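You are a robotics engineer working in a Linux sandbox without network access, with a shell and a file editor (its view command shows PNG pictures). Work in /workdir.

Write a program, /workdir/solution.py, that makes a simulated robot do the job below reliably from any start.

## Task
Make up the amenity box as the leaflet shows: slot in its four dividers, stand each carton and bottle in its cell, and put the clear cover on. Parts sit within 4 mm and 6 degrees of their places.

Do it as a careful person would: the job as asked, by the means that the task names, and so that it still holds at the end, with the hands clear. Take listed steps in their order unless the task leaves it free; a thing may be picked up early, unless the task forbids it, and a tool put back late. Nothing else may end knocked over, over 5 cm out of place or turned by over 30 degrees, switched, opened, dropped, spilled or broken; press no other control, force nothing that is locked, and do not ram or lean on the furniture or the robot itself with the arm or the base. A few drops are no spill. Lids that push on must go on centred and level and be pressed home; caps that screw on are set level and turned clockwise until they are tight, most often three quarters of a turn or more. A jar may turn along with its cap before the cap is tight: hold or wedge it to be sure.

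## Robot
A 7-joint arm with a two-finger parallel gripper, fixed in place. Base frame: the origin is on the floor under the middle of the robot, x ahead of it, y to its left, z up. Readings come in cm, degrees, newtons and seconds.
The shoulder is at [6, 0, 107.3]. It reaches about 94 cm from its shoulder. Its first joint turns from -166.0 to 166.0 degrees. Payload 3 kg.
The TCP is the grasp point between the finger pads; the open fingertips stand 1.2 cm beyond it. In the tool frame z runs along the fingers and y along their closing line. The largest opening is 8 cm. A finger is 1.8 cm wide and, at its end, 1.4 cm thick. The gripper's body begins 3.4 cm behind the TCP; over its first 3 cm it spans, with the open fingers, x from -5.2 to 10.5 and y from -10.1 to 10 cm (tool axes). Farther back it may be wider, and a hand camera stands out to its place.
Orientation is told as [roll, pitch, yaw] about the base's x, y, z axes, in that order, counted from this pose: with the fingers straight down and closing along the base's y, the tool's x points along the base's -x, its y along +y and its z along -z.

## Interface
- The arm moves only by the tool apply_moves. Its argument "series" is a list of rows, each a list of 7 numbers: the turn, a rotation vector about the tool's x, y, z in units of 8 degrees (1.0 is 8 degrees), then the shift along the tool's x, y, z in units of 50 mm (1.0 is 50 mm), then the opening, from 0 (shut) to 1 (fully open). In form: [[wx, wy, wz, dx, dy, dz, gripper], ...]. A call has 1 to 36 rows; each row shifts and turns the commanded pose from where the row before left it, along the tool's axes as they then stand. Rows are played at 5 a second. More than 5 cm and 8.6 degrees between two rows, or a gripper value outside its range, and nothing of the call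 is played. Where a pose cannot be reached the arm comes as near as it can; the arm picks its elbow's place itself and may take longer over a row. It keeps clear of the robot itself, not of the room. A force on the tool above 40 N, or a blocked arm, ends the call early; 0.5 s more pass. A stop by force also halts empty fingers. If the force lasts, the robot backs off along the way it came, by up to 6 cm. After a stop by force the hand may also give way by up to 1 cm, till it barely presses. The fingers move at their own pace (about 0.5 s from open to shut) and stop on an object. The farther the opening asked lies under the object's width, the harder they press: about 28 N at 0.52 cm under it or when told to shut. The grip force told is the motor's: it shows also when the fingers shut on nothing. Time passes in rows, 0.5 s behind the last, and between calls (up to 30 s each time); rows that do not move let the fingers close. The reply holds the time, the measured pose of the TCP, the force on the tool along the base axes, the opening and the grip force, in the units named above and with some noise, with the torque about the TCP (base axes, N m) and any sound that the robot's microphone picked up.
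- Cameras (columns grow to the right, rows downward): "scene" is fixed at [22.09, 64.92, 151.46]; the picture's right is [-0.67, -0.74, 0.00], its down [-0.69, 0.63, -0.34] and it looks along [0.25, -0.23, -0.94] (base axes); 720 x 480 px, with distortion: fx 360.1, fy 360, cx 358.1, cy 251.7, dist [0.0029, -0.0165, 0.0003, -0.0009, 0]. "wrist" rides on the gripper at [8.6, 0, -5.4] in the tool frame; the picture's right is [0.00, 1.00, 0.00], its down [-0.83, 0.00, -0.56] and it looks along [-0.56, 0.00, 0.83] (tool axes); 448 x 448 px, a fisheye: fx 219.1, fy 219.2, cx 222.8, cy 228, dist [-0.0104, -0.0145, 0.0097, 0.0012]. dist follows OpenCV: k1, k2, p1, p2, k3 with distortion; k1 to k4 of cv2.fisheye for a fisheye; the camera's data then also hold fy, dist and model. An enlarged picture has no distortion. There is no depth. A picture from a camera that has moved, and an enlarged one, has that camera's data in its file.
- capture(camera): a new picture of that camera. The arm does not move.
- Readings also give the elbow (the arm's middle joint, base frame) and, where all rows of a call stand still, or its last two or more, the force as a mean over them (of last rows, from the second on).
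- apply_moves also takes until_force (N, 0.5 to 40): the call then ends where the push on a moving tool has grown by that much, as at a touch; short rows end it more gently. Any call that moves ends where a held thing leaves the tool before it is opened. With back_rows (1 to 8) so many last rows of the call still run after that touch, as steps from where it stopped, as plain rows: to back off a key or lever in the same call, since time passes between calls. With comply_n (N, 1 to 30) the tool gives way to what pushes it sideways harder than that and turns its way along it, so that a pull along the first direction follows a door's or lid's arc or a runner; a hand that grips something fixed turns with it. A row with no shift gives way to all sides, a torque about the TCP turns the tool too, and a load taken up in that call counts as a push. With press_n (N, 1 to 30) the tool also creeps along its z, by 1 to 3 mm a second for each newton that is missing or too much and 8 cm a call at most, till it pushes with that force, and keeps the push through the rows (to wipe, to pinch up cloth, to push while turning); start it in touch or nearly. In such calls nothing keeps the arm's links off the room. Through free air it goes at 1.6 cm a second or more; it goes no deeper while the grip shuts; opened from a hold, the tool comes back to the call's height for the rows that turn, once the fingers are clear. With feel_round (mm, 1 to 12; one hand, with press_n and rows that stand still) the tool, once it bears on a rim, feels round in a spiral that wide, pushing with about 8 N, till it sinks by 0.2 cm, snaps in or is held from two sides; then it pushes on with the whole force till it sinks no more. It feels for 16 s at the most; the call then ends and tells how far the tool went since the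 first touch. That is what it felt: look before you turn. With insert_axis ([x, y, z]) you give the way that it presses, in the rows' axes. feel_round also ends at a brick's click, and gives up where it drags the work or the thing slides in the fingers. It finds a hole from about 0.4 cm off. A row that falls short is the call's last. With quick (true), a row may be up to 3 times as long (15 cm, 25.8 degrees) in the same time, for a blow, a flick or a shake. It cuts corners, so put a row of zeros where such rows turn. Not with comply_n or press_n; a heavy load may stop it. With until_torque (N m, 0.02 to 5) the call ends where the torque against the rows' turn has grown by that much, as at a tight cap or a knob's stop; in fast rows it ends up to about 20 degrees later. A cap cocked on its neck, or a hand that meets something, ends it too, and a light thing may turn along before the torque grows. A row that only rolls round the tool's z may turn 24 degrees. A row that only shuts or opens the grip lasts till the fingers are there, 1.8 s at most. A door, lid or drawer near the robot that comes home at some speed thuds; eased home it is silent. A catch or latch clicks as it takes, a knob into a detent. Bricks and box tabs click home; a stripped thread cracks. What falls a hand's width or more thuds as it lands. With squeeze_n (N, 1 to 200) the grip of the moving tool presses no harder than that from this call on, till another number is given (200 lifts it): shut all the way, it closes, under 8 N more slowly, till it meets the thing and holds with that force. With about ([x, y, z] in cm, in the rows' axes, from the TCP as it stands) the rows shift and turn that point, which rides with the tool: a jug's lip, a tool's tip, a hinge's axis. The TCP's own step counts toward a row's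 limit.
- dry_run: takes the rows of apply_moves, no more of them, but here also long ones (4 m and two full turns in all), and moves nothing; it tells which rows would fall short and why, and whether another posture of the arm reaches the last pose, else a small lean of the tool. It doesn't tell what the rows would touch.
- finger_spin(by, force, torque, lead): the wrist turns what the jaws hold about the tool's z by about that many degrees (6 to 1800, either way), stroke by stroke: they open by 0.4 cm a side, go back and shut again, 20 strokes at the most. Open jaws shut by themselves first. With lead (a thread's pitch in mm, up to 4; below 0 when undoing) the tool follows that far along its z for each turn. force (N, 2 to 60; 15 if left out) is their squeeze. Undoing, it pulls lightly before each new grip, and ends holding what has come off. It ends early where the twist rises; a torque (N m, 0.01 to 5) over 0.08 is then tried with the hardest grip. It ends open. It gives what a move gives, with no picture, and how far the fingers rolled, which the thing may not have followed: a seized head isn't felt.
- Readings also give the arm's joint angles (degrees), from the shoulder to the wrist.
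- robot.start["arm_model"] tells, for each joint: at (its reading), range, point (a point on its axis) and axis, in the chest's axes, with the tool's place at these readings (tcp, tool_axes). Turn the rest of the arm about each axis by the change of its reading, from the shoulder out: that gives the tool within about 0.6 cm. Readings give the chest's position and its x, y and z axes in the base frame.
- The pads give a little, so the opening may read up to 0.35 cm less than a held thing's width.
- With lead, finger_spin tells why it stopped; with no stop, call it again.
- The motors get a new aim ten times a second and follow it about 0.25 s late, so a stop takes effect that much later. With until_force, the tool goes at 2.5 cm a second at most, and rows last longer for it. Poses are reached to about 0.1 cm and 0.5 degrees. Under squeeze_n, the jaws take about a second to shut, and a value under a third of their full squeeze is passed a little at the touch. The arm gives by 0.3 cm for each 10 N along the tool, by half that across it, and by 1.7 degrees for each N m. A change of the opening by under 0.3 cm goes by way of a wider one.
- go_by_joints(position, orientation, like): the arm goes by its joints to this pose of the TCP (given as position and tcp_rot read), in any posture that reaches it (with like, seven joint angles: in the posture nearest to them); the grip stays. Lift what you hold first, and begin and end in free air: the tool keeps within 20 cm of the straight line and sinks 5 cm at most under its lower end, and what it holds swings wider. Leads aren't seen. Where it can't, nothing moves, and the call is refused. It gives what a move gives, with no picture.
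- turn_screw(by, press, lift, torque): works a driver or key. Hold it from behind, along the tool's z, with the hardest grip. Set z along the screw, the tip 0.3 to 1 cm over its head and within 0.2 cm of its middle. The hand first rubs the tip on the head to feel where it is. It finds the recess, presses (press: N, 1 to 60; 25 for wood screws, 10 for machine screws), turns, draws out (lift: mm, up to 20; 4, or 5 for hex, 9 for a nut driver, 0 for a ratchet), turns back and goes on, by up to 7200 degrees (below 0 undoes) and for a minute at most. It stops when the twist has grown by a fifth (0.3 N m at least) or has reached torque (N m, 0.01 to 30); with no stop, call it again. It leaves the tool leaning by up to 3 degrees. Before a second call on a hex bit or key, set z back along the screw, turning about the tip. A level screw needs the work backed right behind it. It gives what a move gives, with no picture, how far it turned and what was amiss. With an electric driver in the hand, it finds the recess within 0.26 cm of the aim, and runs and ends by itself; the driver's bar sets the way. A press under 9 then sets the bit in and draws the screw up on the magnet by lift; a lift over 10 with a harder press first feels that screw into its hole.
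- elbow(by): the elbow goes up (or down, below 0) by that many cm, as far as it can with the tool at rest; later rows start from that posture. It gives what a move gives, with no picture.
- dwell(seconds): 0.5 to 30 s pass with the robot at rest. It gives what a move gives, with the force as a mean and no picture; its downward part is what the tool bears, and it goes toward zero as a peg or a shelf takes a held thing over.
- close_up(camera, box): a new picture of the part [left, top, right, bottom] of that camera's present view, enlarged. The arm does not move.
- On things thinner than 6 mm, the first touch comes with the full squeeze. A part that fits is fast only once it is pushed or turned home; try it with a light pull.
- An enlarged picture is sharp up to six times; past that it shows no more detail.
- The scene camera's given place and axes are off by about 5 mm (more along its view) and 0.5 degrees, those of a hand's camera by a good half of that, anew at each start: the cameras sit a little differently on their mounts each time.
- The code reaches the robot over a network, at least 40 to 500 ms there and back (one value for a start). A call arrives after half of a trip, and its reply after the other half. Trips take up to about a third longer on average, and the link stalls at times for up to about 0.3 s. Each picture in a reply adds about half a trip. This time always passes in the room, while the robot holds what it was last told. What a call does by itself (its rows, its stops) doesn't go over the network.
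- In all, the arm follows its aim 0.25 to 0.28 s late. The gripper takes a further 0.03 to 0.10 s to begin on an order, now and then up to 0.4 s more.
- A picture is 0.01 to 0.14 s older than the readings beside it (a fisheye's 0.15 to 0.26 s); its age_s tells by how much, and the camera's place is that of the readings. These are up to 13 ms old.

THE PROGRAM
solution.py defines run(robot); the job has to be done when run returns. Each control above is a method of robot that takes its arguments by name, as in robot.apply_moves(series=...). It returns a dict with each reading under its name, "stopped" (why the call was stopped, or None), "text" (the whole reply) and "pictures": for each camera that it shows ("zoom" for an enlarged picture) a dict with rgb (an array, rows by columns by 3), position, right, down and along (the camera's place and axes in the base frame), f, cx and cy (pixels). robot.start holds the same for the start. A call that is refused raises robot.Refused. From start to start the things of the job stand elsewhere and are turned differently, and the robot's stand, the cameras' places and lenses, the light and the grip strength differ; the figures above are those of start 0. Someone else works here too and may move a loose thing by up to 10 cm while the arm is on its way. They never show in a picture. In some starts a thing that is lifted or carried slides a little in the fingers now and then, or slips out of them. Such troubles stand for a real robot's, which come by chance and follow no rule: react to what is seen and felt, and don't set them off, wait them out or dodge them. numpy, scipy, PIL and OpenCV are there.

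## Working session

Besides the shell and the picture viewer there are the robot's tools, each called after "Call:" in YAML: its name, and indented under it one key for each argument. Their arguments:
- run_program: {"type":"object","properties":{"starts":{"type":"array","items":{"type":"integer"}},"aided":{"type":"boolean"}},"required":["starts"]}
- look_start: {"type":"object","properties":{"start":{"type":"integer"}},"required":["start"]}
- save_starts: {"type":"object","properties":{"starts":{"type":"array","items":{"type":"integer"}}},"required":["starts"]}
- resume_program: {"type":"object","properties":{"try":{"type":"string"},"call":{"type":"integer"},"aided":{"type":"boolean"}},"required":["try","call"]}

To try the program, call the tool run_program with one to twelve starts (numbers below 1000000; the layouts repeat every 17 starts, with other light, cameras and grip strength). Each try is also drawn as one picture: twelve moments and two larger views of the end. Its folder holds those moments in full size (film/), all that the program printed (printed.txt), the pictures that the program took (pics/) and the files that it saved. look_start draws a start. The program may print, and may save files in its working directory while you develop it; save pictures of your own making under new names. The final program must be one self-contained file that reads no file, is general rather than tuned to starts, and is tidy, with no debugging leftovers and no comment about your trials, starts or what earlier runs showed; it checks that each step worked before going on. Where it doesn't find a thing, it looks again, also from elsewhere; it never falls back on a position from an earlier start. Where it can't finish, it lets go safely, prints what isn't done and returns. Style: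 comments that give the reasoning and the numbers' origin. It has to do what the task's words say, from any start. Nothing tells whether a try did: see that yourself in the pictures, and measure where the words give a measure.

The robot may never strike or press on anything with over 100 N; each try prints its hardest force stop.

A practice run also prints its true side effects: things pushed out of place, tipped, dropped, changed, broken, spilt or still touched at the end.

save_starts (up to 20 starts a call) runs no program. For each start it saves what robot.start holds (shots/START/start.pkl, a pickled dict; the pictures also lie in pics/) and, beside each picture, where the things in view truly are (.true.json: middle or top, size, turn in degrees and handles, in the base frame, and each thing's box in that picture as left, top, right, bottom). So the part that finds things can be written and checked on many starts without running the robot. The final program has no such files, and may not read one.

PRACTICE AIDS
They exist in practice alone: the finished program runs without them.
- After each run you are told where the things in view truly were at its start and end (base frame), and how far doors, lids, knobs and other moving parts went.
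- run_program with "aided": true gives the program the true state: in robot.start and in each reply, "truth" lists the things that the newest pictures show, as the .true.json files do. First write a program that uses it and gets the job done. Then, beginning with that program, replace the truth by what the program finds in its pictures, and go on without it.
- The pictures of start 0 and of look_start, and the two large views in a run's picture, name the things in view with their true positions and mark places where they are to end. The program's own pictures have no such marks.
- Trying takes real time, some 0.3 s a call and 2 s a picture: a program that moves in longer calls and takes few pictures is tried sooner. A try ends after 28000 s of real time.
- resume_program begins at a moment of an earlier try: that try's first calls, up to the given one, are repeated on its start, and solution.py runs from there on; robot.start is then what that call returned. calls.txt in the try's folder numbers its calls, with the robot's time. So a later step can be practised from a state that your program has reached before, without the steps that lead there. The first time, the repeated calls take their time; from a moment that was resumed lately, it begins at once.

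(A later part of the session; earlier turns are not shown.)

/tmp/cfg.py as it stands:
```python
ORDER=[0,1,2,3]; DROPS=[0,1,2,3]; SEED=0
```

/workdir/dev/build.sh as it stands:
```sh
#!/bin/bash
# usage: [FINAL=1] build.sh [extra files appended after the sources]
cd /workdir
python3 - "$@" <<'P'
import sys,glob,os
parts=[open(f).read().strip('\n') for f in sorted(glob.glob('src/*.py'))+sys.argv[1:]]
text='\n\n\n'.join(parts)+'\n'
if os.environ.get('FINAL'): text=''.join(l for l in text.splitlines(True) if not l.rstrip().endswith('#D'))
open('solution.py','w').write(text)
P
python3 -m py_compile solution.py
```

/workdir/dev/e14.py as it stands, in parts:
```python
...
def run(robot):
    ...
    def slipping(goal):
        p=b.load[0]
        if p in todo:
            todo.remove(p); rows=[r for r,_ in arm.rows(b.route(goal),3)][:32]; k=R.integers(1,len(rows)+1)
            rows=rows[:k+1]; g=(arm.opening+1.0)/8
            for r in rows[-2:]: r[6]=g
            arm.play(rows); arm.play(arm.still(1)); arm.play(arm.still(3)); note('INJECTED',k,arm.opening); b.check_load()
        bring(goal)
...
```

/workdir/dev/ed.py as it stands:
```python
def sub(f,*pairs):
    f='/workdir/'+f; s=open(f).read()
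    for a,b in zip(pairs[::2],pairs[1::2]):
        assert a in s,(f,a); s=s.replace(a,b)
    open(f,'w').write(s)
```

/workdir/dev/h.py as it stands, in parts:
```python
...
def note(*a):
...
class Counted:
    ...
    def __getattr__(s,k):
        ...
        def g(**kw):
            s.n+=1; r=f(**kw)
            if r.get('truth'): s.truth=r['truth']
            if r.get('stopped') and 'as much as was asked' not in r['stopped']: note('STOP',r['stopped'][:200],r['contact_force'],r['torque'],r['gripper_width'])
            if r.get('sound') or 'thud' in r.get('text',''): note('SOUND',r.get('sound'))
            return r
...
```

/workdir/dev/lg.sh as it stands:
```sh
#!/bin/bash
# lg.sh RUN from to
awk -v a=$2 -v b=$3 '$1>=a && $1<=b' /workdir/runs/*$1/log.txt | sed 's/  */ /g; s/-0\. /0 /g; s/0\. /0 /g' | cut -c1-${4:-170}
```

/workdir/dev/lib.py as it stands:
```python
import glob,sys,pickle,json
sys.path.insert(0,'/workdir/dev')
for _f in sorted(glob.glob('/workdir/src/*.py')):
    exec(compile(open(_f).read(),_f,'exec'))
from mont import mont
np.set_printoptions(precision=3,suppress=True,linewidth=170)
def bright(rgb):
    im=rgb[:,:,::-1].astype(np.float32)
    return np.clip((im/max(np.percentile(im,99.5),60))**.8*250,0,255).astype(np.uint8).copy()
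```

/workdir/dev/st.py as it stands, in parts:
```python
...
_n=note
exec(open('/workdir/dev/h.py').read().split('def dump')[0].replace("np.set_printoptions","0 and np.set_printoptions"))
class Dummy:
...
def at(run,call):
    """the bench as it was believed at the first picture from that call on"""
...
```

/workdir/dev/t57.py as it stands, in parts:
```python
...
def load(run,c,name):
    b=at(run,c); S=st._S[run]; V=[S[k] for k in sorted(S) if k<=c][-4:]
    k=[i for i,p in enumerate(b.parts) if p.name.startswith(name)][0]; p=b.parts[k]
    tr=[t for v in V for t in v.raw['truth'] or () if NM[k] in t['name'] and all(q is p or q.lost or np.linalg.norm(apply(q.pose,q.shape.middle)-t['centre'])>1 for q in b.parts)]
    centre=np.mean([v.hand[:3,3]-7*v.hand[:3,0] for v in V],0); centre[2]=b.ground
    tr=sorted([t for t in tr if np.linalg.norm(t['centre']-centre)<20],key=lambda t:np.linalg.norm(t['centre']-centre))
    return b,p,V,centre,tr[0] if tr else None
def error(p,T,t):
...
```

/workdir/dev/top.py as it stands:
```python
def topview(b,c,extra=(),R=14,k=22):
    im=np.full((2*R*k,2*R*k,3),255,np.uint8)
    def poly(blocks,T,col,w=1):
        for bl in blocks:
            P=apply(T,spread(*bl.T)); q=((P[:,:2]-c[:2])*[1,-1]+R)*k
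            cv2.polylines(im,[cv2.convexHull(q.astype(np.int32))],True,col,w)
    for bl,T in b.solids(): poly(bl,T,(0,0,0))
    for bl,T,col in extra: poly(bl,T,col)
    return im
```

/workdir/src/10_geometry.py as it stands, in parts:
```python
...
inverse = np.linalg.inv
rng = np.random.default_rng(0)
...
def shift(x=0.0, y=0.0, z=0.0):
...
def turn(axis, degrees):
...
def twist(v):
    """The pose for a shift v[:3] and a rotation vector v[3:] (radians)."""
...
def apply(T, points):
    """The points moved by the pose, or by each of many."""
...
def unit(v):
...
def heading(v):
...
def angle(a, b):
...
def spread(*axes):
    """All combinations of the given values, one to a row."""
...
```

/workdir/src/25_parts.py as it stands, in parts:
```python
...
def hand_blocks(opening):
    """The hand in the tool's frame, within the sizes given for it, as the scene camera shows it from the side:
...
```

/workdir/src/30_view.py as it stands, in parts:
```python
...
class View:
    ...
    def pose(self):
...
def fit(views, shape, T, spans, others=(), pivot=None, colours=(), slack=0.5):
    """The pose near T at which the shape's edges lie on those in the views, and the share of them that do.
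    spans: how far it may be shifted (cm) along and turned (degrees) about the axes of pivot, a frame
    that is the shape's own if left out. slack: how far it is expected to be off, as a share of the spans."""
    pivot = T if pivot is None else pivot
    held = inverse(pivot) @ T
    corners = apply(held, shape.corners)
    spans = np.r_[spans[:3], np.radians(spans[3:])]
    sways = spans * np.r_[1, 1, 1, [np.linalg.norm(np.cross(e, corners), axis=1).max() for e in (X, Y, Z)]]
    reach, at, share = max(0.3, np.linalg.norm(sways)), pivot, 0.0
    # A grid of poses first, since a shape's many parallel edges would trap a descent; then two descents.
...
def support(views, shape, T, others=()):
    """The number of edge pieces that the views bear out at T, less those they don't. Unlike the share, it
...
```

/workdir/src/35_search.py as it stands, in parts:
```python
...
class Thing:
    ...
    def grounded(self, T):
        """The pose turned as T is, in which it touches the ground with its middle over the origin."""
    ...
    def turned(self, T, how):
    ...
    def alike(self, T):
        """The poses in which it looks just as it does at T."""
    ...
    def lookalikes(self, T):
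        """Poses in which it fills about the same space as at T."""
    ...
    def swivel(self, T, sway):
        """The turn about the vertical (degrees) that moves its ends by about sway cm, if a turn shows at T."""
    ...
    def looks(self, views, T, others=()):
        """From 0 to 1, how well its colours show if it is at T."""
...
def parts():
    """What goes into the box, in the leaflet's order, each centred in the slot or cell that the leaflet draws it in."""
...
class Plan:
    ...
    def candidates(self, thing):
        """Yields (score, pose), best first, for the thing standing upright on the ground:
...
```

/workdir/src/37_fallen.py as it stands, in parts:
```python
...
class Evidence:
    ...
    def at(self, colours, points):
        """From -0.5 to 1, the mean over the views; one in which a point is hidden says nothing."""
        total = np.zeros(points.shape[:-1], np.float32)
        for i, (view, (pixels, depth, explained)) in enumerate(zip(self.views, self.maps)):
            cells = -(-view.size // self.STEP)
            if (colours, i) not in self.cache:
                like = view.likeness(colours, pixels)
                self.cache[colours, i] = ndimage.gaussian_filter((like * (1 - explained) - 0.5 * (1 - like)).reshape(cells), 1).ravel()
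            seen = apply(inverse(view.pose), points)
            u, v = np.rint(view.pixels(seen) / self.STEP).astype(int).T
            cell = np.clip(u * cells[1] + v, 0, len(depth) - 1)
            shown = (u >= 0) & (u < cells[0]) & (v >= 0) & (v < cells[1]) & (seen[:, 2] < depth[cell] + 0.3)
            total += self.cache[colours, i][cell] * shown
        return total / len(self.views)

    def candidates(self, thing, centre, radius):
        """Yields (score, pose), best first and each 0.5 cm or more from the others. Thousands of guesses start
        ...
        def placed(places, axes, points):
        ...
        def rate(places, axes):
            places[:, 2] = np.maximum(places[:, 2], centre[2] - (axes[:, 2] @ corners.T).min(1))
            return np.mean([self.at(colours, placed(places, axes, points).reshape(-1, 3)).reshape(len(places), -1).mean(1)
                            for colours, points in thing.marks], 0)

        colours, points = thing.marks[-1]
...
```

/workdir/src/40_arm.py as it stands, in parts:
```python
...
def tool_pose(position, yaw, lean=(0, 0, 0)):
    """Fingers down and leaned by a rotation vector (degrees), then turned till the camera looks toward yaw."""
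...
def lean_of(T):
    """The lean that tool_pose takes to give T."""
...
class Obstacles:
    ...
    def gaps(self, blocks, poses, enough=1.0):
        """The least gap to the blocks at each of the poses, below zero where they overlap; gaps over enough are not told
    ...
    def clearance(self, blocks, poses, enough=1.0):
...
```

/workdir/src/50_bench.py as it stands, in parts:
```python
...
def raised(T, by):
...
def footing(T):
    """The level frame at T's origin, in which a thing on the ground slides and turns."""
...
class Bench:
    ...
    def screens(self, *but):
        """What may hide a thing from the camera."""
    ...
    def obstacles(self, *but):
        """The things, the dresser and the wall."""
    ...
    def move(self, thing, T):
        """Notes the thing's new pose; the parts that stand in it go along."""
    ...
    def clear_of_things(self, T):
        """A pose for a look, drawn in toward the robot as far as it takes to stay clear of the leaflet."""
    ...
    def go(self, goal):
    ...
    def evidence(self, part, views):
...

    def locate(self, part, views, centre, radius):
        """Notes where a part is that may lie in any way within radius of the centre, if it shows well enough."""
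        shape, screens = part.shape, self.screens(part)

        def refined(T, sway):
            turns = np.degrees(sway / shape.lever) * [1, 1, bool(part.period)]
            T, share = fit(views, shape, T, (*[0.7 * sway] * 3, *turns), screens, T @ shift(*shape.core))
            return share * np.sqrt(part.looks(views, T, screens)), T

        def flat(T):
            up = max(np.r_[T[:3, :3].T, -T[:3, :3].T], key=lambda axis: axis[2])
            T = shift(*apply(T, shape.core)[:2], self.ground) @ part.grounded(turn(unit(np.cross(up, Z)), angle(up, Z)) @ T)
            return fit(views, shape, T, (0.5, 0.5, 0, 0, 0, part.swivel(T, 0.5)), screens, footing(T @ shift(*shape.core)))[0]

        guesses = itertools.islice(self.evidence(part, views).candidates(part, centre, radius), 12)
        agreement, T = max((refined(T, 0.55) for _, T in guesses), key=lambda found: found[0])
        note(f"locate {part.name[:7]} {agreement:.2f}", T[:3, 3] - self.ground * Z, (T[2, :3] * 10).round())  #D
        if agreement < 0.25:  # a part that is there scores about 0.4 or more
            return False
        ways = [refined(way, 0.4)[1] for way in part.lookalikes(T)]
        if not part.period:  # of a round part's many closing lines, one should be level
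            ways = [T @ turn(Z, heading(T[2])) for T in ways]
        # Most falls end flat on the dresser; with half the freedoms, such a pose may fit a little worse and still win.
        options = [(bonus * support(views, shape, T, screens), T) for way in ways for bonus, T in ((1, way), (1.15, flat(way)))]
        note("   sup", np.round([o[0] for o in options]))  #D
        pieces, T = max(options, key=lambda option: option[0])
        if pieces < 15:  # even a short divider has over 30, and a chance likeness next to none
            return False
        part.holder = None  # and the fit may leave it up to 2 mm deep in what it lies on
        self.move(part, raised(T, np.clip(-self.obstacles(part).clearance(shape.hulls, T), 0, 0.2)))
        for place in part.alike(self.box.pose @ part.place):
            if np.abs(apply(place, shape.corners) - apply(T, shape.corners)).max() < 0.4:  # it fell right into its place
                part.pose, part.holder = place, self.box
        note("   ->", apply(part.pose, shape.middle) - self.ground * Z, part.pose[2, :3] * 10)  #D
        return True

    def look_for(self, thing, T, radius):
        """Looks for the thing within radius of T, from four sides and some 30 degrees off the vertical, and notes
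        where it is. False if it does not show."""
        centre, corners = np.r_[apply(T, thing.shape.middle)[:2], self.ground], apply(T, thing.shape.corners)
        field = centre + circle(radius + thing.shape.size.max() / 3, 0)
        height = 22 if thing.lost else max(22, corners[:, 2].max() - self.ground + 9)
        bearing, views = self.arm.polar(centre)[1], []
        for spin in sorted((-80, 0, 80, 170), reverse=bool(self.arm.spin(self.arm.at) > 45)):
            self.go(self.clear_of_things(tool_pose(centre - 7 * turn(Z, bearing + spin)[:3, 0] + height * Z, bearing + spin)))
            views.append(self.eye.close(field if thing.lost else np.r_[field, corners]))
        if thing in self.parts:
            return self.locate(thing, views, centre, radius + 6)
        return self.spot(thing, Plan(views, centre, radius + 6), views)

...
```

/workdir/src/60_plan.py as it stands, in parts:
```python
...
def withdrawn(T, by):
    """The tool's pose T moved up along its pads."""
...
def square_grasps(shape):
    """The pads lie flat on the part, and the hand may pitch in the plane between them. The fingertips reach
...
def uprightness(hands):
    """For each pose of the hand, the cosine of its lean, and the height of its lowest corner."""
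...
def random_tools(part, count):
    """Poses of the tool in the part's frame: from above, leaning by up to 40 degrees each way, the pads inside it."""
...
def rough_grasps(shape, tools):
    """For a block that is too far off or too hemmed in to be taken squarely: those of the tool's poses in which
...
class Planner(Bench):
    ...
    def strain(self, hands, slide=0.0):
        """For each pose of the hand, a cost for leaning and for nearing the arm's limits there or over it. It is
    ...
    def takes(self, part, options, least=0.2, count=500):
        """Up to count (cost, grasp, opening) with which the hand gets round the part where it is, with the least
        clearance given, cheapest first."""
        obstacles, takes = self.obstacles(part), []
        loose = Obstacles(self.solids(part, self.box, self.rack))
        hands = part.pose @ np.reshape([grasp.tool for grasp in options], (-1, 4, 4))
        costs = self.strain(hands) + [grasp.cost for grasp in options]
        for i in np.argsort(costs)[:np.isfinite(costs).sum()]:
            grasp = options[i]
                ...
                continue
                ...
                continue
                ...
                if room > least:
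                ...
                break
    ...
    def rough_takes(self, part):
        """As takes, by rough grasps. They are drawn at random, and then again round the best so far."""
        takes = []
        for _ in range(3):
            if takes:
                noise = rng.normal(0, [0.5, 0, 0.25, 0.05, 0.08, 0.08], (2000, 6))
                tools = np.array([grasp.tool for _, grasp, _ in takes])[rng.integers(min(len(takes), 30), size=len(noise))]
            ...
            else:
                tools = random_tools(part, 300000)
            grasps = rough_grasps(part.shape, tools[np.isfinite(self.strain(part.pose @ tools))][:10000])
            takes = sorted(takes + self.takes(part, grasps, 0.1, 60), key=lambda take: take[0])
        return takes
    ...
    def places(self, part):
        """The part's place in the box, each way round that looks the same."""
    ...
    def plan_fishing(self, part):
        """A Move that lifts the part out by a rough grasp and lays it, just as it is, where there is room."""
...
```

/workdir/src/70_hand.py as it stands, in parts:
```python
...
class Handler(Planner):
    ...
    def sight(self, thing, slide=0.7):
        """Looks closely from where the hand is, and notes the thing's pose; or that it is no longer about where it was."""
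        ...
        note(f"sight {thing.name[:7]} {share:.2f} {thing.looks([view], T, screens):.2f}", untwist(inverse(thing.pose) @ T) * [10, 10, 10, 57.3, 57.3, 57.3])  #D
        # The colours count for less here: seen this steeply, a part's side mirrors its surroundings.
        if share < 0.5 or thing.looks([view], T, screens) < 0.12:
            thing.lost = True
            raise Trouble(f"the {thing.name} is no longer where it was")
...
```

```bash
cd /workdir/dev; cat > /tmp/q.py <<'P'
import sys; sys.path.insert(0,'/workdir/dev')
from t57 import *
from t43 import desc
from top import topview
print=builtins.print
ims=[]
for run,c in (('033_start135',376),('033_start127',375)):
    b,p,V,centre,t=load(run,c,'right s'); b.locate(p,V,centre,18)
    print(p.pose[:3,3],len(b.takes(p,square_grasps(p.shape))))
    tools=random_tools(p,300000); ok=np.isfinite(b.strain(p.pose@tools)); g=rough_grasps(p.shape,tools[ok][:10000]); print(ok.sum(),len(g))
    o=b.obstacles(p); cl=np.array([o.clearance(hand_blocks(x.span+.7),withdrawn(p.pose@x.tool,.2),1) for x in g]); i=np.argsort(-cl)[:3]; print(cl[i],[lean_of(p.pose@g[j].tool).round() for j in i],[g[j].span for j in i])
    t=b.rough_takes(p); print(len(t))
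    ims.append(topview(b,p.pose[:3,3],[(p.shape.hulls,p.pose,(255,0,0)),(hand_blocks(g[i[0]].span),p.pose@g[i[0]].tool,(0,0,255))],k=16))
    if t: print(b.plan_fishing(p))
cv2.imwrite('/workdir/dev/a.png',np.hstack(ims))
P
OMP_NUM_THREADS=1 python3 /tmp/q.py
```

```text
[48.747 65.537 80.151] 0
2002 1782
[-0.358 -0.473 -0.489] [array([ 0., -6.,  0.]), array([-0., -0.,  0.]), array([ 3., -0.,  0.])] [np.float64(3.479557506944759), np.float64(3.8592371397491902), np.float64(3.5285686573820607)]
0Traceback (most recent call last):
  File "/tmp/q.py", line 13, in <module>
    ims.append(topview(b,p.pose[:3,3],[(p.shape.hulls,p.pose,(255,0,0)),(hand_blocks(g[i[0]].span),p.pose@g[i[0]].tool,(0,0,255))],k=16))
               ~~~~~~~^^^^^^^^^^^^^^^^^^^^^^^^^^^^^^^^^^^^^^^^^^^^^^^^^^^^^^^^^^^^^^^^^^^^^^^^^^^^^^^^^^^^^^^^^^^^^^^^^^^^^^^^^^^^^^^^^^
  File "/workdir/dev/top.py", line 2, in topview
    im=np.full((2*R*k,2*R*k,3),255,np.uint8)
       ^^
NameError: name 'np' is not defined
```

View /workdir/dev/a.png

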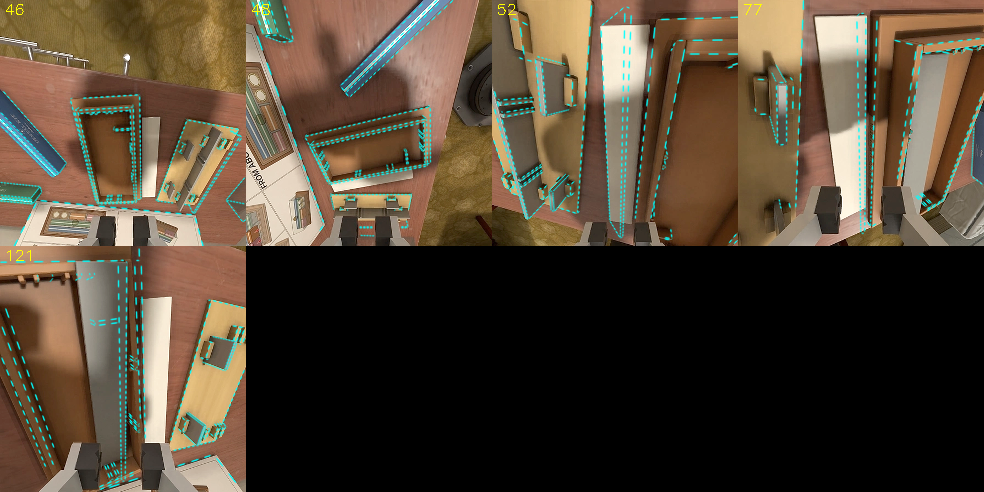

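```bash
cd /workdir/dev; sed -i '1i from lib import *' top.py; OMP_NUM_THREADS=1 python3 /tmp/q.py
```

```text
[48.747 65.537 80.151] 0
2002 1782
[-0.358 -0.473 -0.489] [array([ 0., -6.,  0.]), array([-0., -0.,  0.]), array([ 3., -0.,  0.])] [np.float64(3.479557506944759), np.float64(3.8592371397491902), np.float64(3.5285686573820607)]
0
[50.9   63.432 80.194] 0
1682 1518
[-0.201 -0.355 -0.422] [array([-0., -5.,  0.]), array([-0., -0.,  0.]), array([-0., -0.,  0.])] [np.float64(4.38327049131698), np.float64(3.652526238079653), np.float64(3.552066954205895)]
1
None
```

View /workdir/dev/a.png

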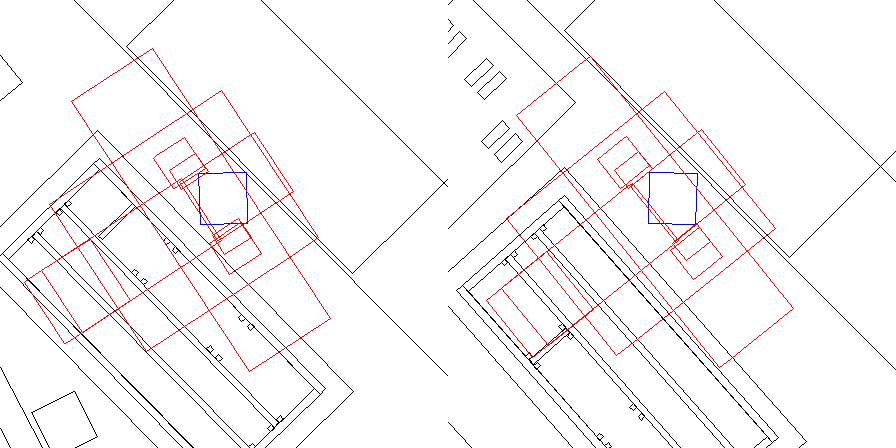

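```bash
cd /workdir; python3 - <<'P'
import sys; sys.path.insert(0,'dev')
from ed import sub
sub('src/60_plan.py','''        takes = []
        for _ in range(3):
            if takes:
                noise''','''        obstacles, takes = self.obstacles(part), []
        for _ in range(4):
            if takes:
                noise''',
'''                tools = random_tools(part, 300000)
            grasps = rough_grasps(part.shape, tools[np.isfinite(self.strain(part.pose @ tools))][:10000])
''','''                tools = random_tools(part, 200000)
            hands = part.pose @ tools
            sunk = self.ground + 0.02 - uprightness(hands)[1]
            hands[:, 2, 3] += np.maximum(sunk, 0)
            hands = hands[(sunk < 1.5) & np.isfinite(self.strain(hands))]
            # The hand's body rules out most of them, and is quickly tested: it does not change with the opening.
            clear = [some[obstacles.gaps(hand_blocks(0)[:-4], raised(some, 0.2), 0.2) > 0.1] for some in np.array_split(hands, 100) if len(some)]
            grasps = rough_grasps(part.shape, inverse(part.pose) @ np.concatenate([hands[:0], *clear])[:10000])
''')
sub('src/70_hand.py','''        # The colours count for less here: seen this steeply, a part's side mirrors its surroundings.
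        if share < 0.5 or thing.looks([view], T, screens) < 0.12:
''','''        if not share:  # hidden from here, so the jaws will have to tell
            return
        # The colours count for less here: seen this steeply, a part's side mirrors its surroundings.
        if share < 0.5 or thing.looks([view], T, screens) < 0.12:
''')
sub('src/30_view.py','''    """The pose near T at which the shape's edges lie on those in the views, and the share of them that do.
''','''    """The pose near T at which the shape's edges lie on those in the views, and the share of them that do:
    exactly zero if too few of them would be in sight.
''')
sub('src/50_bench.py','''        agreement, T = max((refined(T, 0.55) for _, T in guesses), key=lambda found: found[0])
        note(f"locate {part.name[:7]} {agreement:.2f}", T[:3, 3] - self.ground * Z, (T[2, :3] * 10).round())  #D
        if agreement < 0.25:  # a part that is there scores about 0.4 or more
            return False
        ways = [refined(way, 0.4)[1] for way in part.lookalikes(T)]
        if not part.period:  # of a round part's many closing lines, one should be level
            ways = [T @ turn(Z, heading(T[2])) for T in ways]
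        # Most falls end flat on the dresser; with half the freedoms, such a pose may fit a little worse and still win.
        options = [(bonus * support(views, shape, T, screens), T) for way in ways for bonus, T in ((1, way), (1.15, flat(way)))]
        note("   sup", np.round([o[0] for o in options]))  #D
        pieces, T = max(options, key=lambda option: option[0])
''','''        agreement, T = max(found := [refined(T, 0.55) for _, T in guesses], key=lambda f: f[0])
        note(f"locate {part.name[:7]} {agreement:.2f}", T[:3, 3] - self.ground * Z, (T[2, :3] * 10).round())  #D
        if agreement < 0.25:  # a part that is there scores about 0.4 or more
            return False
        _, T = best([T for other, T in found if other > max(0.25, 0.6 * agreement)])
        pieces, T = best([refined(way, 0.4)[1] for way in part.lookalikes(T)])
        note("   sup", np.round([pieces]))  #D
        if not part.period:  # of a round part's many closing lines, one should be level
            T = T @ turn(Z, heading(T[2]))
''',
'''        guesses = itertools.islice(self.evidence''','''        def best(ways):
            # Most falls end flat on the dresser; with half the freedoms, such a pose may fit a little worse and still win.
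            options = [(bonus * support(views, shape, T, screens), T) for way in ways for bonus, T in ((1, way), (1.15, flat(way)))]
            return max(options, key=lambda option: option[0])

        guesses = itertools.islice(self.evidence''')
P
cd dev; cat > /tmp/q2.py <<'P'
import sys; sys.path.insert(0,'/workdir/dev')
from t57 import *
from t43 import desc
print=builtins.print
for run,c in (('033_start135',376),('033_start127',375)):
    b,p,V,centre,t=load(run,c,'right s'); b.locate(p,V,centre,18); t0=time.time()
    t=b.rough_takes(p); print(len(t),time.time()-t0, t and (t[0][0],t[0][1].span,t[0][2],lean_of(p.pose@t[0][1].tool),t[0][1].tool[:3,3]))
P
OMP_NUM_THREADS=1 python3 /tmp/q2.py;  time ( (OMP_NUM_THREADS=1 python3 t57.py 0/2 033_start131 033_start125  > /tmp/a.txt 2>&1 &) ; OMP_NUM_THREADS=1 python3 t57.py 1/2 033_start131 033_start125 > /tmp/b.txt 2>&1; while pgrep -f t57.py >/dev/null; do sleep 2; done); sort /tmp/a.txt /tmp/b.txt
```

```text
13 17.381916284561157 (np.float64(12.603501899311588), np.float64(4.292537011769022), np.float64(6.092537011769021), array([ 0.127, -7.577,  0.   ]), array([0.863, 1.083, 1.084]))
6 10.291057109832764 (np.float64(10.873377920405092), np.float64(3.487095516313167), np.float64(5.287095516313167), array([-0.389, -6.126,  0.   ]), array([-0.489, -1.121,  0.378]))
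33 125 102 plain l off 6.9cm 1deg 0.78 136 (90, [80.0, 80.4])
33 125 119 plain l off 7.0cm 1deg 0.79 136 (90, [80.0, 80.4])
33 125 129 plain l off 7.0cm 1deg 0.80 139 (90, [80.0, 80.4])
33 125 146 plain l off 7.2cm 1deg 0.78 138 (90, [80.0, 80.4])
33 125 163 plain l off 7.4cm 1deg 0.78 139 (90, [80.0, 80.4])
33 125 171 grooved ghost 0.38 134 None
33 125 179 grooved ghost 0.37 129 None
33 125 187 grooved ghost 0.68 125 None
33 125 195 grooved ghost 0.45 121 None
33 125 203 grooved ghost 0.56 116 None
33 125 234 left sh ghost 0.62 34 None
33 125 709 right s off 1.9cm 12deg 0.36 19 (35, [83.1, 85.9])
33 125 745 right s missed 0.40 10 (35, [83.0, 85.9])
33 125 805 right s missed 0.37 10 (39, [83.0, 85.8])
33 125 85 plain l off 6.8cm 0deg 0.81 145 (90, [80.0, 80.4])
33 131 329 left sh missed 0.41 5 (110, [81.2, 82.7])
33 131 356 left sh missed 0.43 11 (110, [81.2, 82.7])
33 131 364 left sh missed 0.40 10 (110, [81.2, 82.7])
33 131 390 left sh off 0.5cm 2deg 0.51 26 (110, [81.2, 82.7])
33 131 400 left sh missed 0.40 14 (110, [81.2, 82.7])
33 131 427 left sh missed 0.40 8 (110, [81.2, 82.7])
33 131 437 left sh missed 0.41 6 (110, [81.2, 82.7])
33 131 464 left sh missed 0.40 3 (110, [81.2, 82.7])
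33 131 472 left sh missed 0.41 8 (110, [81.2, 82.7])
33 131 498 left sh missed 0.37 9 (110, [81.2, 82.7])
33 131 506 left sh missed 0.42 8 (110, [81.2, 82.7])
33 131 532 left sh missed 0.43 8 (110, [81.2, 82.7])
33 131 542 left sh missed 0.39 5 (110, [81.2, 82.7])
33 131 569 left sh missed 0.41 12 (110, [81.2, 82.7])
33 131 577 left sh missed 0.42 10 (110, [81.2, 82.7])
{'ok': 11, 'off': 4, 'ghost': 2, 'absent': 1, 'missed': 9}
{'ok': 13, 'off': 4, 'ghost': 4, 'missed': 7}
real	3m42.170s
user	3m31.048s
sys	0m2.317s
```

```bash
cd /workdir; python3 dev/shots.py 033_start131 4 0.7 -323 -325 -327 -329 -384 -386 -388 -390 2>&1 | tail -3
```

```text
(no output)
```

View /workdir/dev/a.png

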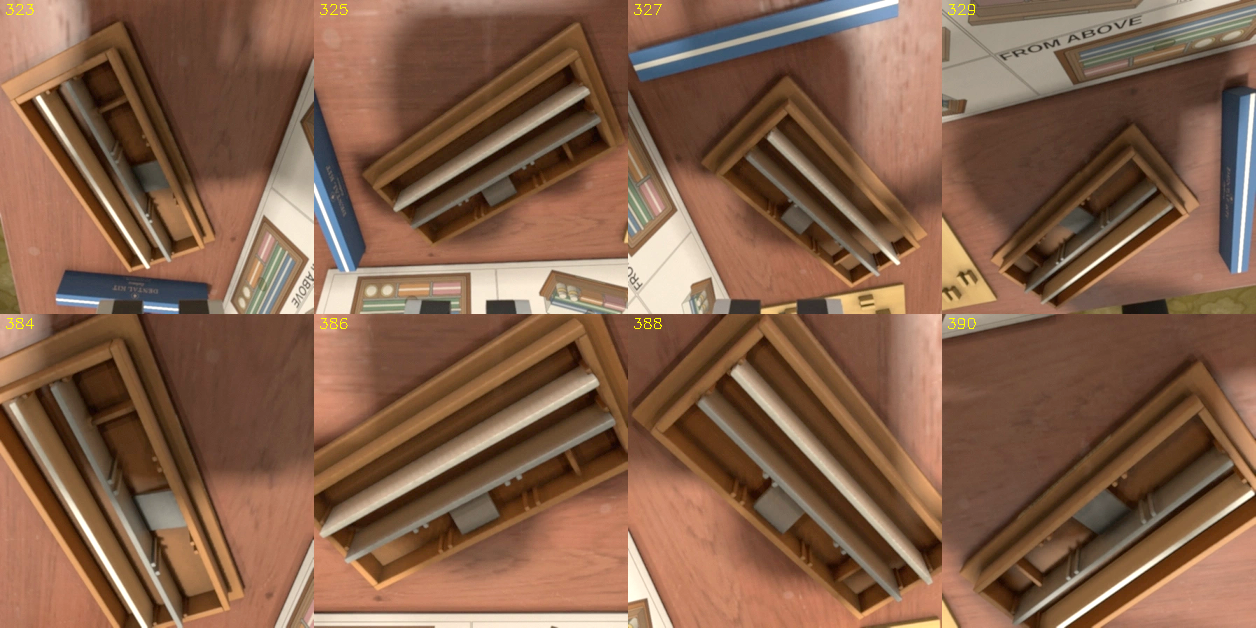

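```bash
cd /workdir/dev; cat > /tmp/q2.py <<'P'
import sys; sys.path.insert(0,'/workdir/dev')
from t57 import *
print=builtins.print
b,p,V,centre,t=load('033_start131',390,'left sh'); b.locate(p,V,centre,18); P=p.pose; print(t, apply(P,p.shape.middle))
P=shift(*(t['centre']-apply(P,p.shape.middle)))@P
for c in (329,364,390,400):
    b,p,V,centre,t=load('033_start131',c,'left sh'); sc=b.screens(p); E=b.evidence(p,V); o=b.obstacles(p)
    def show(tag,s,T):
        T2,share=fit(V,p.shape,T,(.38,.38,.38,14,14,14),sc,T@shift(*p.shape.core))
        print(c,tag,round(s,2),'err',np.round(error(p,T,t),1),'->',np.round(error(p,T2,t),1),'share %.2f looks %.2f sup %.0f clear %.2f'%(share,p.looks(V,T2,sc),support(V,p.shape,T2,sc),o.clearance(p.shape.hulls,T2)))
    show('true',float(E.at(p.colours,apply(P,p.marks[0][1])).mean()),P)
    for i,(s,T) in enumerate(itertools.islice(E.candidates(p,centre,18),4)): show(i,s,T)
P
OMP_NUM_THREADS=1 python3 /tmp/q2.py
```

```text
{'name': 'short divider', 'centre': [50.4, -44.7, 81.9], 'size': [3.0, 0.4, 3.2], 'yaw': 76.0, 'tilt': 110, 'foot_top_z': [81.2, 82.7]} [ 50.794 -44.767  82.233]
329 true 0.41 err [0.  1.2] -> [0.4 2. ] share 0.66 looks 0.62 sup 24 clear -0.43
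329 0 0.62 err [ 0.7 16.8] -> [ 0.5 14.4] share 0.39 looks 0.68 sup -6 clear -0.56
329 1 0.62 err [ 0.7 16.9] -> [0.9 7.5] share 0.39 looks 0.69 sup -6 clear -0.16
329 2 0.61 err [ 0.8 11.5] -> [ 1.  13.2] share 0.42 looks 0.67 sup 3 clear -0.03
329 3 0.61 err [0.8 6.9] -> [ 1. 14.] share 0.42 looks 0.71 sup 2 clear -0.05
364 true 0.42 err [0.  1.2] -> [0.4 0.2] share 0.60 looks 0.64 sup 20 clear -0.42
364 0 0.63 err [ 0.7 19.1] -> [0.5 1.1] share 0.43 looks 0.69 sup -1 clear -0.67
364 1 0.63 err [0.8 9.9] -> [0.9 0.9] share 0.39 looks 0.70 sup -1 clear -0.35
364 2 0.63 err [0.8 0.3] -> [0.5 0.4] share 0.47 looks 0.69 sup 2 clear -0.68
364 3 0.63 err [ 0.8 14.6] -> [ 1.1 19.2] share 0.41 looks 0.76 sup 2 clear 0.18
390 true 0.42 err [0.  1.2] -> [0.4 1.6] share 0.68 looks 0.60 sup 26 clear -0.39
390 0 0.57 err [ 1.  13.3] -> [ 1.2 19.8] share 0.42 looks 0.56 sup 6 clear -0.21
390 1 0.57 err [0.8 2.9] -> [ 1.1 17.7] share 0.42 looks 0.71 sup 10 clear -0.31
390 2 0.56 err [0.3 3.9] -> [0.4 7.1] share 0.51 looks 0.77 sup 11 clear -0.43
390 3 0.56 err [ 0.9 19.1] -> [ 1.  18.6] share 0.38 looks 0.72 sup 3 clear -0.37
400 true 0.39 err [0.  1.2] -> [0.4 1.7] share 0.64 looks 0.58 sup 26 clear -0.38
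400 0 0.55 err [0.9 3.6] -> [ 0.8 11.5] share 0.42 looks 0.67 sup 6 clear -0.60
400 1 0.54 err [0.7 6.6] -> [0.3 3.8] share 0.45 looks 0.64 sup 7 clear -0.87
400 2 0.54 err [0.7 4.9] -> [ 0.9 12.2] share 0.44 looks 0.57 sup 2 clear -0.40
400 3 0.53 err [0.6 1.6] -> [0.5 6. ] share 0.49 looks 0.77 sup 4 clear -0.61
```

```bash
cd /workdir; cp src/37_fallen.py /tmp/37.bak; python3 - <<'P'
import sys; sys.path.insert(0,'dev')
from ed import sub
sub('src/37_fallen.py','''        """From -0.5 to 1, the mean over the views; one in which a point is hidden says nothing."""
        total = np.zeros(points.shape[:-1], np.float32)
''','''        """From -0.5 to 1, about the mean over the views in which a point is not hidden; nought if it is in all."""
        total, count = np.zeros((2, *points.shape[:-1]), np.float32)
''','''            total += self.cache[colours, i][cell] * shown
        return total / len(self.views)
''','''            total += self.cache[colours, i][cell] * shown
            count += shown
        return total / (0.7 * count + 0.3 * len(self.views))
''','''            return np.mean([self.at(colours, placed(places, axes, points).reshape(-1, 3)).reshape(len(places), -1).mean(1)
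                            for colours, points in thing.marks], 0)
''','''            seen = np.mean([self.at(colours, placed(places, axes, points).reshape(-1, 3)).reshape(len(places), -1).mean(1)
                            for colours, points in thing.marks], 0)
            return seen * (1 - 0.08 * (places[:, 2] - centre[2]))  # views from above leave the height in doubt, and things fall
''')
P
cd dev; OMP_NUM_THREADS=1 python3 /tmp/q2.py
```

```text
{'name': 'short divider', 'centre': [50.4, -44.7, 81.9], 'size': [3.0, 0.4, 3.2], 'yaw': 76.0, 'tilt': 110, 'foot_top_z': [81.2, 82.7]} [ 50.785 -44.767  82.221]
329 true 0.51 err [0.  1.5] -> [0.4 1.8] share 0.66 looks 0.62 sup 24 clear -0.43
329 0 0.51 err [ 0.8 18.3] -> [ 0.8 18.5] share 0.41 looks 0.77 sup -4 clear -0.04
329 1 0.51 err [ 0.8 16.9] -> [0.9 9.9] share 0.39 looks 0.73 sup 4 clear -0.16
329 2 0.51 err [ 0.7 18.3] -> [ 0.5 19.7] share 0.44 looks 0.78 sup 2 clear -0.19
329 3 0.51 err [ 0.7 19.2] -> [0.4 1.9] share 0.39 looks 0.69 sup 0 clear -0.82
364 true 0.53 err [0.  1.5] -> [0.4 0.3] share 0.61 looks 0.64 sup 21 clear -0.42
364 0 0.53 err [0.2 2.7] -> [ 0.2 18.2] share 0.51 looks 0.84 sup 10 clear -0.31
364 1 0.53 err [ 0.6 18.7] -> [0.5 1.4] share 0.41 looks 0.74 sup 1 clear -0.52
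364 2 0.53 err [ 0.7 18.7] -> [ 0.7 20. ] share 0.44 looks 0.78 sup -1 clear -0.09
364 3 0.52 err [ 0.8 16.8] -> [ 0.4 14.1] share 0.37 looks 0.66 sup -5 clear -0.60
390 true 0.55 err [0.  1.5] -> [0.4 1.6] share 0.68 looks 0.60 sup 26 clear -0.39
390 0 0.52 err [0.2 2.3] -> [0.2 4. ] share 0.57 looks 0.80 sup 17 clear -0.03
390 1 0.51 err [ 0.6 19.1] -> [0.3 1.9] share 0.50 looks 0.67 sup 0 clear -0.40
390 2 0.51 err [0.1 8.8] -> [ 0.3 13.4] share 0.40 looks 0.81 sup -0 clear -0.41
390 3 0.5 err [ 0.5 11.1] -> [0.8 1.8] share 0.49 looks 0.81 sup 3 clear -0.68
400 true 0.51 err [0.  1.5] -> [0.4 1.7] share 0.64 looks 0.58 sup 26 clear -0.38
400 0 0.49 err [ 0.6 20. ] -> [ 0.3 13.9] share 0.45 looks 0.71 sup 9 clear -0.40
400 1 0.49 err [ 0.6 16.8] -> [ 0.3 19.5] share 0.37 looks 0.67 sup -3 clear -0.29
400 2 0.49 err [ 0.7 10.6] -> [ 0.6 10. ] share 0.47 looks 0.71 sup 5 clear -0.45
400 3 0.48 err [ 0.6 16.8] -> [0.6 8.5] share 0.43 looks 0.71 sup 6 clear -0.58
```

```bash
cd /workdir; cp /tmp/37.bak src/37_fallen.py; python3 - <<'P'
import sys,re; sys.path.insert(0,'dev')
s=open('src/50_bench.py').read()
a=s.index('    def locate(self'); b=s.index('    def look_for(self')
s=s[:a]+'''    def locate(self, part, views, centre, radius):
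        """Notes where a part is that may lie in any way within radius of the centre, if it shows well enough."""
        shape, screens, obstacles = part.shape, self.screens(part), self.obstacles(part)

        def refined(T, sway):
            turns = np.degrees(sway / shape.lever) * [1, 1, bool(part.period)]
            return fit(views, shape, T, (*[0.7 * sway] * 3, *turns), screens, T @ shift(*shape.core))

        def flat(T):
            up = max(np.r_[T[:3, :3].T, -T[:3, :3].T], key=lambda axis: axis[2])
            T = shift(*apply(T, shape.core)[:2], self.ground) @ part.grounded(turn(unit(np.cross(up, Z)), angle(up, Z)) @ T)
            return fit(views, shape, T, (0.5, 0.5, 0, 0, 0, part.swivel(T, 0.5)), screens, footing(T @ shift(*shape.core)))[0]

        def freed(T):
            """Hidden edges leave a fit free to slide into other things: this is the least move back out of them."""
            moves = spread(*[np.linspace(-0.6, 0.6, 7)] * 3)
            gaps = obstacles.gaps(shape.hulls[:1] if len(shape.blocks) else shape.hulls, pose(moves) @ T, 0)
            return shift(*moves[np.argmin(np.linalg.norm(moves, axis=1) - 4 * np.minimum(gaps + 0.05, 0))]) @ T

        def best(ways):
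            # Most falls end flat on the dresser; with half the freedoms, such a pose may fit a little worse and still win.
            options = [(bonus * support(views, shape, T, screens), T) for way in ways for bonus, T in ((1, way), (1.15, flat(way)))]
            return max(options, key=lambda option: option[0])

        guesses = [refined(T, 0.55) for _, T in itertools.islice(self.evidence(part, views).candidates(part, centre, radius), 12)]
        agreements = [share * np.sqrt(part.looks(views, T, screens)) for T, share in guesses]
        note(f"locate {part.name[:7]} {max(agreements):.2f}")  #D
        if max(agreements) < 0.25:  # a part that is there scores about 0.4 or more
            return False
        _, T = best(T for (T, _), agreement in zip(guesses, agreements) if agreement >= max(0.25, 0.6 * max(agreements)))
        pieces, T = best(refined(way, 0.4)[0] for way in part.lookalikes(T))
        for _ in range(30):  # deep in a cell little of it shows, and it takes more starts to find the best fit
            if pieces < 30:
                way = refined(freed(part.turned(T, twist(rng.normal(0, 0.35, 6) / np.r_[1, 1, 1, shape.lever]))), 0.3)[0]
                pieces, T = max((pieces, T), (support(views, shape, way, screens), way), key=lambda option: option[0])
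        note("   sup", np.round([pieces]))  #D
        if pieces < 15 or part.looks(views, T, screens) < 0.15:  # in the open even a short divider has over 30
            return False
        part.holder = None
        self.move(part, freed(T if part.period else T @ turn(Z, heading(T[2]))))  # a round part gets one level closing line
        for place in part.alike(self.box.pose @ part.place):
            if np.abs(apply(place, shape.corners) - apply(T, shape.corners)).max() < 0.4:  # it fell right into its place
                part.pose, part.holder = place, self.box
        note("   ->", apply(part.pose, shape.middle) - self.ground * Z, part.pose[2, :3] * 10)  #D
        return True

'''+s[b:]
open('src/50_bench.py','w').write(s)
P
cd dev;  time ( (OMP_NUM_THREADS=1 python3 t57.py 0/2 033_start131  > /tmp/a.txt 2>&1 &) ; OMP_NUM_THREADS=1 python3 t57.py 1/2 033_start131 > /tmp/b.txt 2>&1; while pgrep -f t57.py >/dev/null; do sleep 2; done); sort /tmp/a.txt /tmp/b.txt
```

```text
33 131 329 left sh missed 0.42 12 (110, [81.2, 82.7])
33 131 356 left sh off 1.3cm 13deg 0.50 16 (110, [81.2, 82.7])
33 131 364 left sh off 1.1cm 7deg 0.40 16 (110, [81.2, 82.7])
33 131 390 left sh missed 0.44 10 (110, [81.2, 82.7])
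33 131 400 left sh off 1.5cm 19deg 0.41 20 (110, [81.2, 82.7])
33 131 437 left sh off 3.5cm 19deg 0.40 21 (110, [81.2, 82.7])
33 131 464 left sh missed 0.42 10 (110, [81.2, 82.7])
33 131 472 left sh off 2.8cm 5deg 0.46 21 (110, [81.2, 82.7])
33 131 506 left sh missed 0.43 13 (110, [81.2, 82.7])
33 131 532 left sh missed 0.39 11 (110, [81.2, 82.7])
33 131 542 left sh off 2.3cm 17deg 0.42 28 (110, [81.2, 82.7])
33 131 577 left sh off 0.5cm 4deg 0.42 20 (110, [81.2, 82.7])
{'ok': 10, 'off': 1, 'missed': 3}
{'ok': 5, 'missed': 2, 'off': 6}
real	2m27.615s
user	2m22.419s
sys	0m2.420s
```

```bash
cd /workdir; python3 - <<'P'
import sys; sys.path.insert(0,'dev')
from ed import sub
sub('src/50_bench.py','''        for _ in range(30):  # deep in a cell little of it shows, and it takes more starts to find the best fit
            if pieces < 30:
                way = refined(freed(part.turned(T, twist(rng.normal(0, 0.35, 6) / np.r_[1, 1, 1, shape.lever]))), 0.3)[0]
                pieces, T = max((pieces, T), (support(views, shape, way, screens), way), key=lambda option: option[0])
''','',
"        if pieces < 15 or part.looks(views, T, screens) < 0.15:  # in the open even a short divider has over 30","        if pieces < 15:  # in the open even a short divider has over 30, and a chance likeness next to none",
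'''        """Looks for the thing within radius of T, from four sides and some 30 degrees off the vertical, and notes
        where it is. False if it does not show."""
''','''        """Looks for the thing within radius of T, from four sides and some 30 degrees off the vertical, and if it is
        lost also from straight above, down into the cells. Notes where it is. False if it does not show."""
''',
'''        for spin in sorted((-80, 0, 80, 170), reverse=bool(self.arm.spin(self.arm.at) > 45)):
            self.go(self.clear_of_things(tool_pose(centre - 7 * turn(Z, bearing + spin)[:3, 0] + height * Z, bearing + spin)))
''','''        stops = [(-80, 7), (0, 7), (80, 7), (170, 7)] + [(80, -self.eye.seat[0, 3])] * thing.lost
        for spin, back in sorted(stops, reverse=bool(self.arm.spin(self.arm.at) > 45)):
            self.go(self.clear_of_things(tool_pose(centre - back * turn(Z, bearing + spin)[:3, 0] + height * Z, bearing + spin)))
''')
sub('dev/t57.py',"V=[S[k] for k in sorted(S) if k<=c][-4:]","V=[S[k] for k in sorted(S) if k<=c]; n=5 if run>'034' and b.parts[[i for i,p in enumerate(b.parts) if p.name.startswith(name)][0]].lost else 4; V=V[-n:]")
P
f(){ dev/lg.sh $1 $2 $3 130 | grep -v " sup \| box 0\| rack 0"; };  f 033_start122 140 180; f 033_start122 305 325;  f 033_start122 395 420; f 033_start120 255 270; grep -h STOP runs/033*/log.txt | cut -c1-330
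```

```text
 142 reach [-2.3 -1.1 2.2] [-0.3 -0.6 0.2]
 144 closed 3.11 of 3.20
 150 load 0.64 0.66 [-0.2 -0.3 0.1 0 -0.6 0 ]
 155 load 0.66 0.72 [ 0 0 0 -0.1 0 0.1] [ 2.3 -0.1 2.9 -0.3 0.4 -0.1]
 157 ## Setback: the arm ended 1.4 cm and 1 degrees from its aim
 157 MOVE grooved long divider [-0.4 1.2 1.6] w3.2/3.2 [ -0.6 -45.7] [ -0.1 -44.8] rack [-1. 0 -0.]
 158 ## Setback: the arm ended 1.3 cm and 1 degrees from its aim
 158 MOVE grooved long divider [-0.4 1.2 1.6] w3.2/3.1 [ 0.7 -44. ] [ -0.1 -44.8] rack [-1. 0 -0.]
 161 load 0.66 0.65 [ 0 0.1 0.1 -0.2 -0.3 0.2]
 166 load 0.70 0.71 [ 0.3 -0.1 0.2 0 0.2 0 ]
 168 ## Setback: the arm ended 1.2 cm and 1 degrees from its aim
 168 MOVE grooved long divider [-0.4 1.2 1.6] w3.2/3.1 [ -1.1 -45.4] [ -0.4 -44.7] rack [-1. 0 -0.]
 169 ## Setback: the arm ended 1.3 cm and 1 degrees from its aim
 169 MOVE grooved long divider [-0.4 1.2 1.6] w3.2/3.1 [ 0.3 -43.9] [ -0.4 -44.7] rack [-1. 0 -0.]
 172 load 0.65 0.67 [ 0 0.1 0.1 -0.3 -0.4 0.2]
 177 load 0.66 0.70 [ 0.1 0 0.1 0 0 0 ] [13.2 0.1 14. -0.3 0.3 -0.3]
 180 stop [ 0 -0.5 0 ] [0.01, -0.01, 0.03]
 311 locate left sh 0.67 [29.8 61.9 0.8] [ -1. -10 -1.]
 311 -> [31.3 61.5 0.6] [-0.9 -9.9 -1.4]
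 311 MOVE left short divider [ 0 -1.4 1.6] w3.0/4.8 [ 5.5 -28.8] [0 53.] None [ 0 0 -1.]
 314 sight left sh 0.84 0.91 [ 0.6 0 -0.2 -0.1 -0.9 -0.1]
 317 reach [-2. 0 -1.4] [ 0.4 0.3 -0.2]
 319 closed 0.0 of 3.00
 321 ## Setback: the jaws did not shut on the left short divider
 399 look_in 0.86 0.52 [-0.1 -0.4 -0.2 -0.6 0 -0.1] [0.4 0.1 0.3]
 399 == left short divider True 858.3
 399 MOVE right short divider [0 0 2.9] w0.4/2.2 [ 0 -0.] [0 0.] box [0 0 1.]
 402 sight right s 0.48 0.39 [ 4.7 -0.4 0 -1.5 0 2.8]
 402 ## Setback: the right short divider is no longer where it was
 410 locate right s 0.67 [38.1 75. 0.8] [0 10 -0.]
 410 -> [39.6 74.3 0.8] [0 10 -0.1]
 410 MOVE right short divider [1.5 1.1 1.6] w3.4/5.2 [ -0.7 -10.9] [ -0.7 -10.9] None [0 1. -0.]
 412 sight right s 0.84 0.68 [-0.7 0 0.4 0 0.4 0 ]
 414 reach [ -2.8 0.8 -10.7] [ 0.1 -1.4 1. ]
 415 ## Setback: the hand touched something on its way to the right short divider
 256 load 0.86 0.91 [ 0.1 0 0.1 0 0 0 ] [ 0.1 -0.1 0.1 0 -0.1 0 ]
 256 slide 0.00 high -0.02 0.08 [ 0.2 -0.6 -0.4]
 257 end [ 0.3 0.3 -0.6] [-0.1 0.4 2.6]
 265 look_in 0.83 0.77 [ 0.2 0.8 -0.1 0.7 0 -0.3] [0.9 1. 0.2]
 265 == grooved long divider True 568.0
 265 MOVE left short divider [0 0 2.9] w0.4/2.2 [0 0.] [0 0.] box [0 0 1.]
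 268 sight left sh 0.46 0.20 [-0.3 -0.3 0 -0.5 0 1. ]
 268 ## Setback: the left short divider is no longer where it was
    339 STOP stopped in row 21: the held thing left the tool; the commanded pose is now the measured one [0.8, 0.2, 1.3] [0.02, 0.01, -0.03] 0.55
    497 STOP stopped in row 7: the force on the tool passed its limit at 40 N (the readings are from after the stop); the commanded pose is now the measured one [1.0, -0.1, -0.5] [-0.02, 0.0, 0.0] 4.75
```

```bash
cd /workdir; f(){ dev/lg.sh $1 $2 $3 130 | grep -v " sup \| box 0\| rack 0"; };  f 033_start122 470 515; python3 dev/shots.py 033_start122 4 0.6 412 495 -495 2>&1 | tail -3
```

```text
 471 sight right s 0.83 0.69 [-0.3 0 -0.5 0 0.1 0 ]
 474 reach [ 0.1 -0.4 0.6] [ 0.1 -0.3 0.4]
 476 closed 2.84 of 3.00
 480 load 0.93 0.92 [-0.6 -0.5 -0.3 0.1 0 0 ]
 482 set down [ 0.2 -0.1 -0.2] [-0.9 -0.1 0.8]
 492 locate right s 0.49 [42.3 40.9 0.1] [ 0 10 0.]
 492 -> [43.1 42.3 0.2] [ 0 -10 -0.]
 492 MOVE right short divider [ 0 -1.4 2.6] w3.0/4.8 [ 0 -30.] [ 0 60.] None [0 0 1.]
 494 sight right s 0.86 0.60 [-0.1 0 -1. 0 -0.1 0 ]
 497 STOP stopped in row 7: the force on the tool passed its limit at 40 N (the readings are from after the stop); the commanded p
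 497 reach [-0.6 0.4 1.4] [ 1. -0.1 -0.5]
 499 closed 2.87 of 3.00
 503 load 0.89 0.87 [-0.4 -0.5 -0.3 -0.1 0.2 0.1]
 505 set down [ 0.6 1.2 -0.7] [-0.6 -0.1 1.7]
 515 locate right s 0.59 [44.7 41.1 0 ] [0 0 10.]
 515 -> [44.7 41.1 1.6] [ 0 0 -10.]
 515 MOVE right short divider [0 0 0.3] w0.4/2.2 [ 0 -0.] [0 0.] box [ 0 0 -1.]
```

View /workdir/dev/a.png

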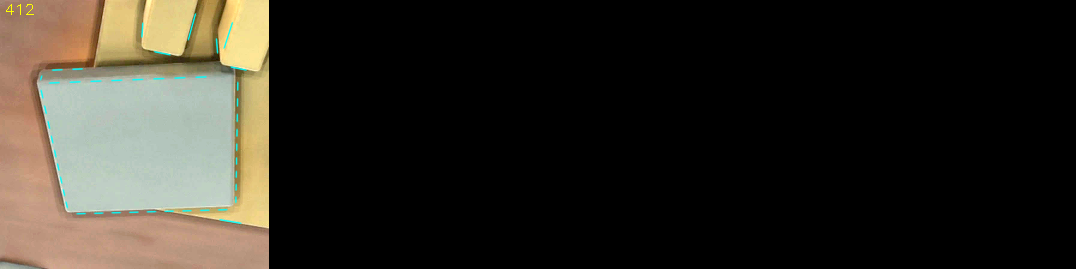

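```bash
cd /workdir; python3 - <<'P'
import sys; sys.path.insert(0,'dev')
from ed import sub
sub('dev/h.py',"            if r.get('sound')","            if any('reach' in key for key in r): note('SHORT',[(key,r[key]) for key in r if 'reach' in key],np.round(r['joint angles']))\n            if r.get('sound')")
sub('dev/e14.py',"k=R.integers(1,len(rows)+1)","k=R.integers(int(LATE*len(rows)),len(rows)+1)")
P
echo "ORDER=[0,1,2,3]; DROPS=[2,3]; SEED=0; LATE=0.6" > /tmp/cfg.py; dev/build.sh dev/h.py /tmp/cfg.py dev/e14.py
```

```text
(no output)
```

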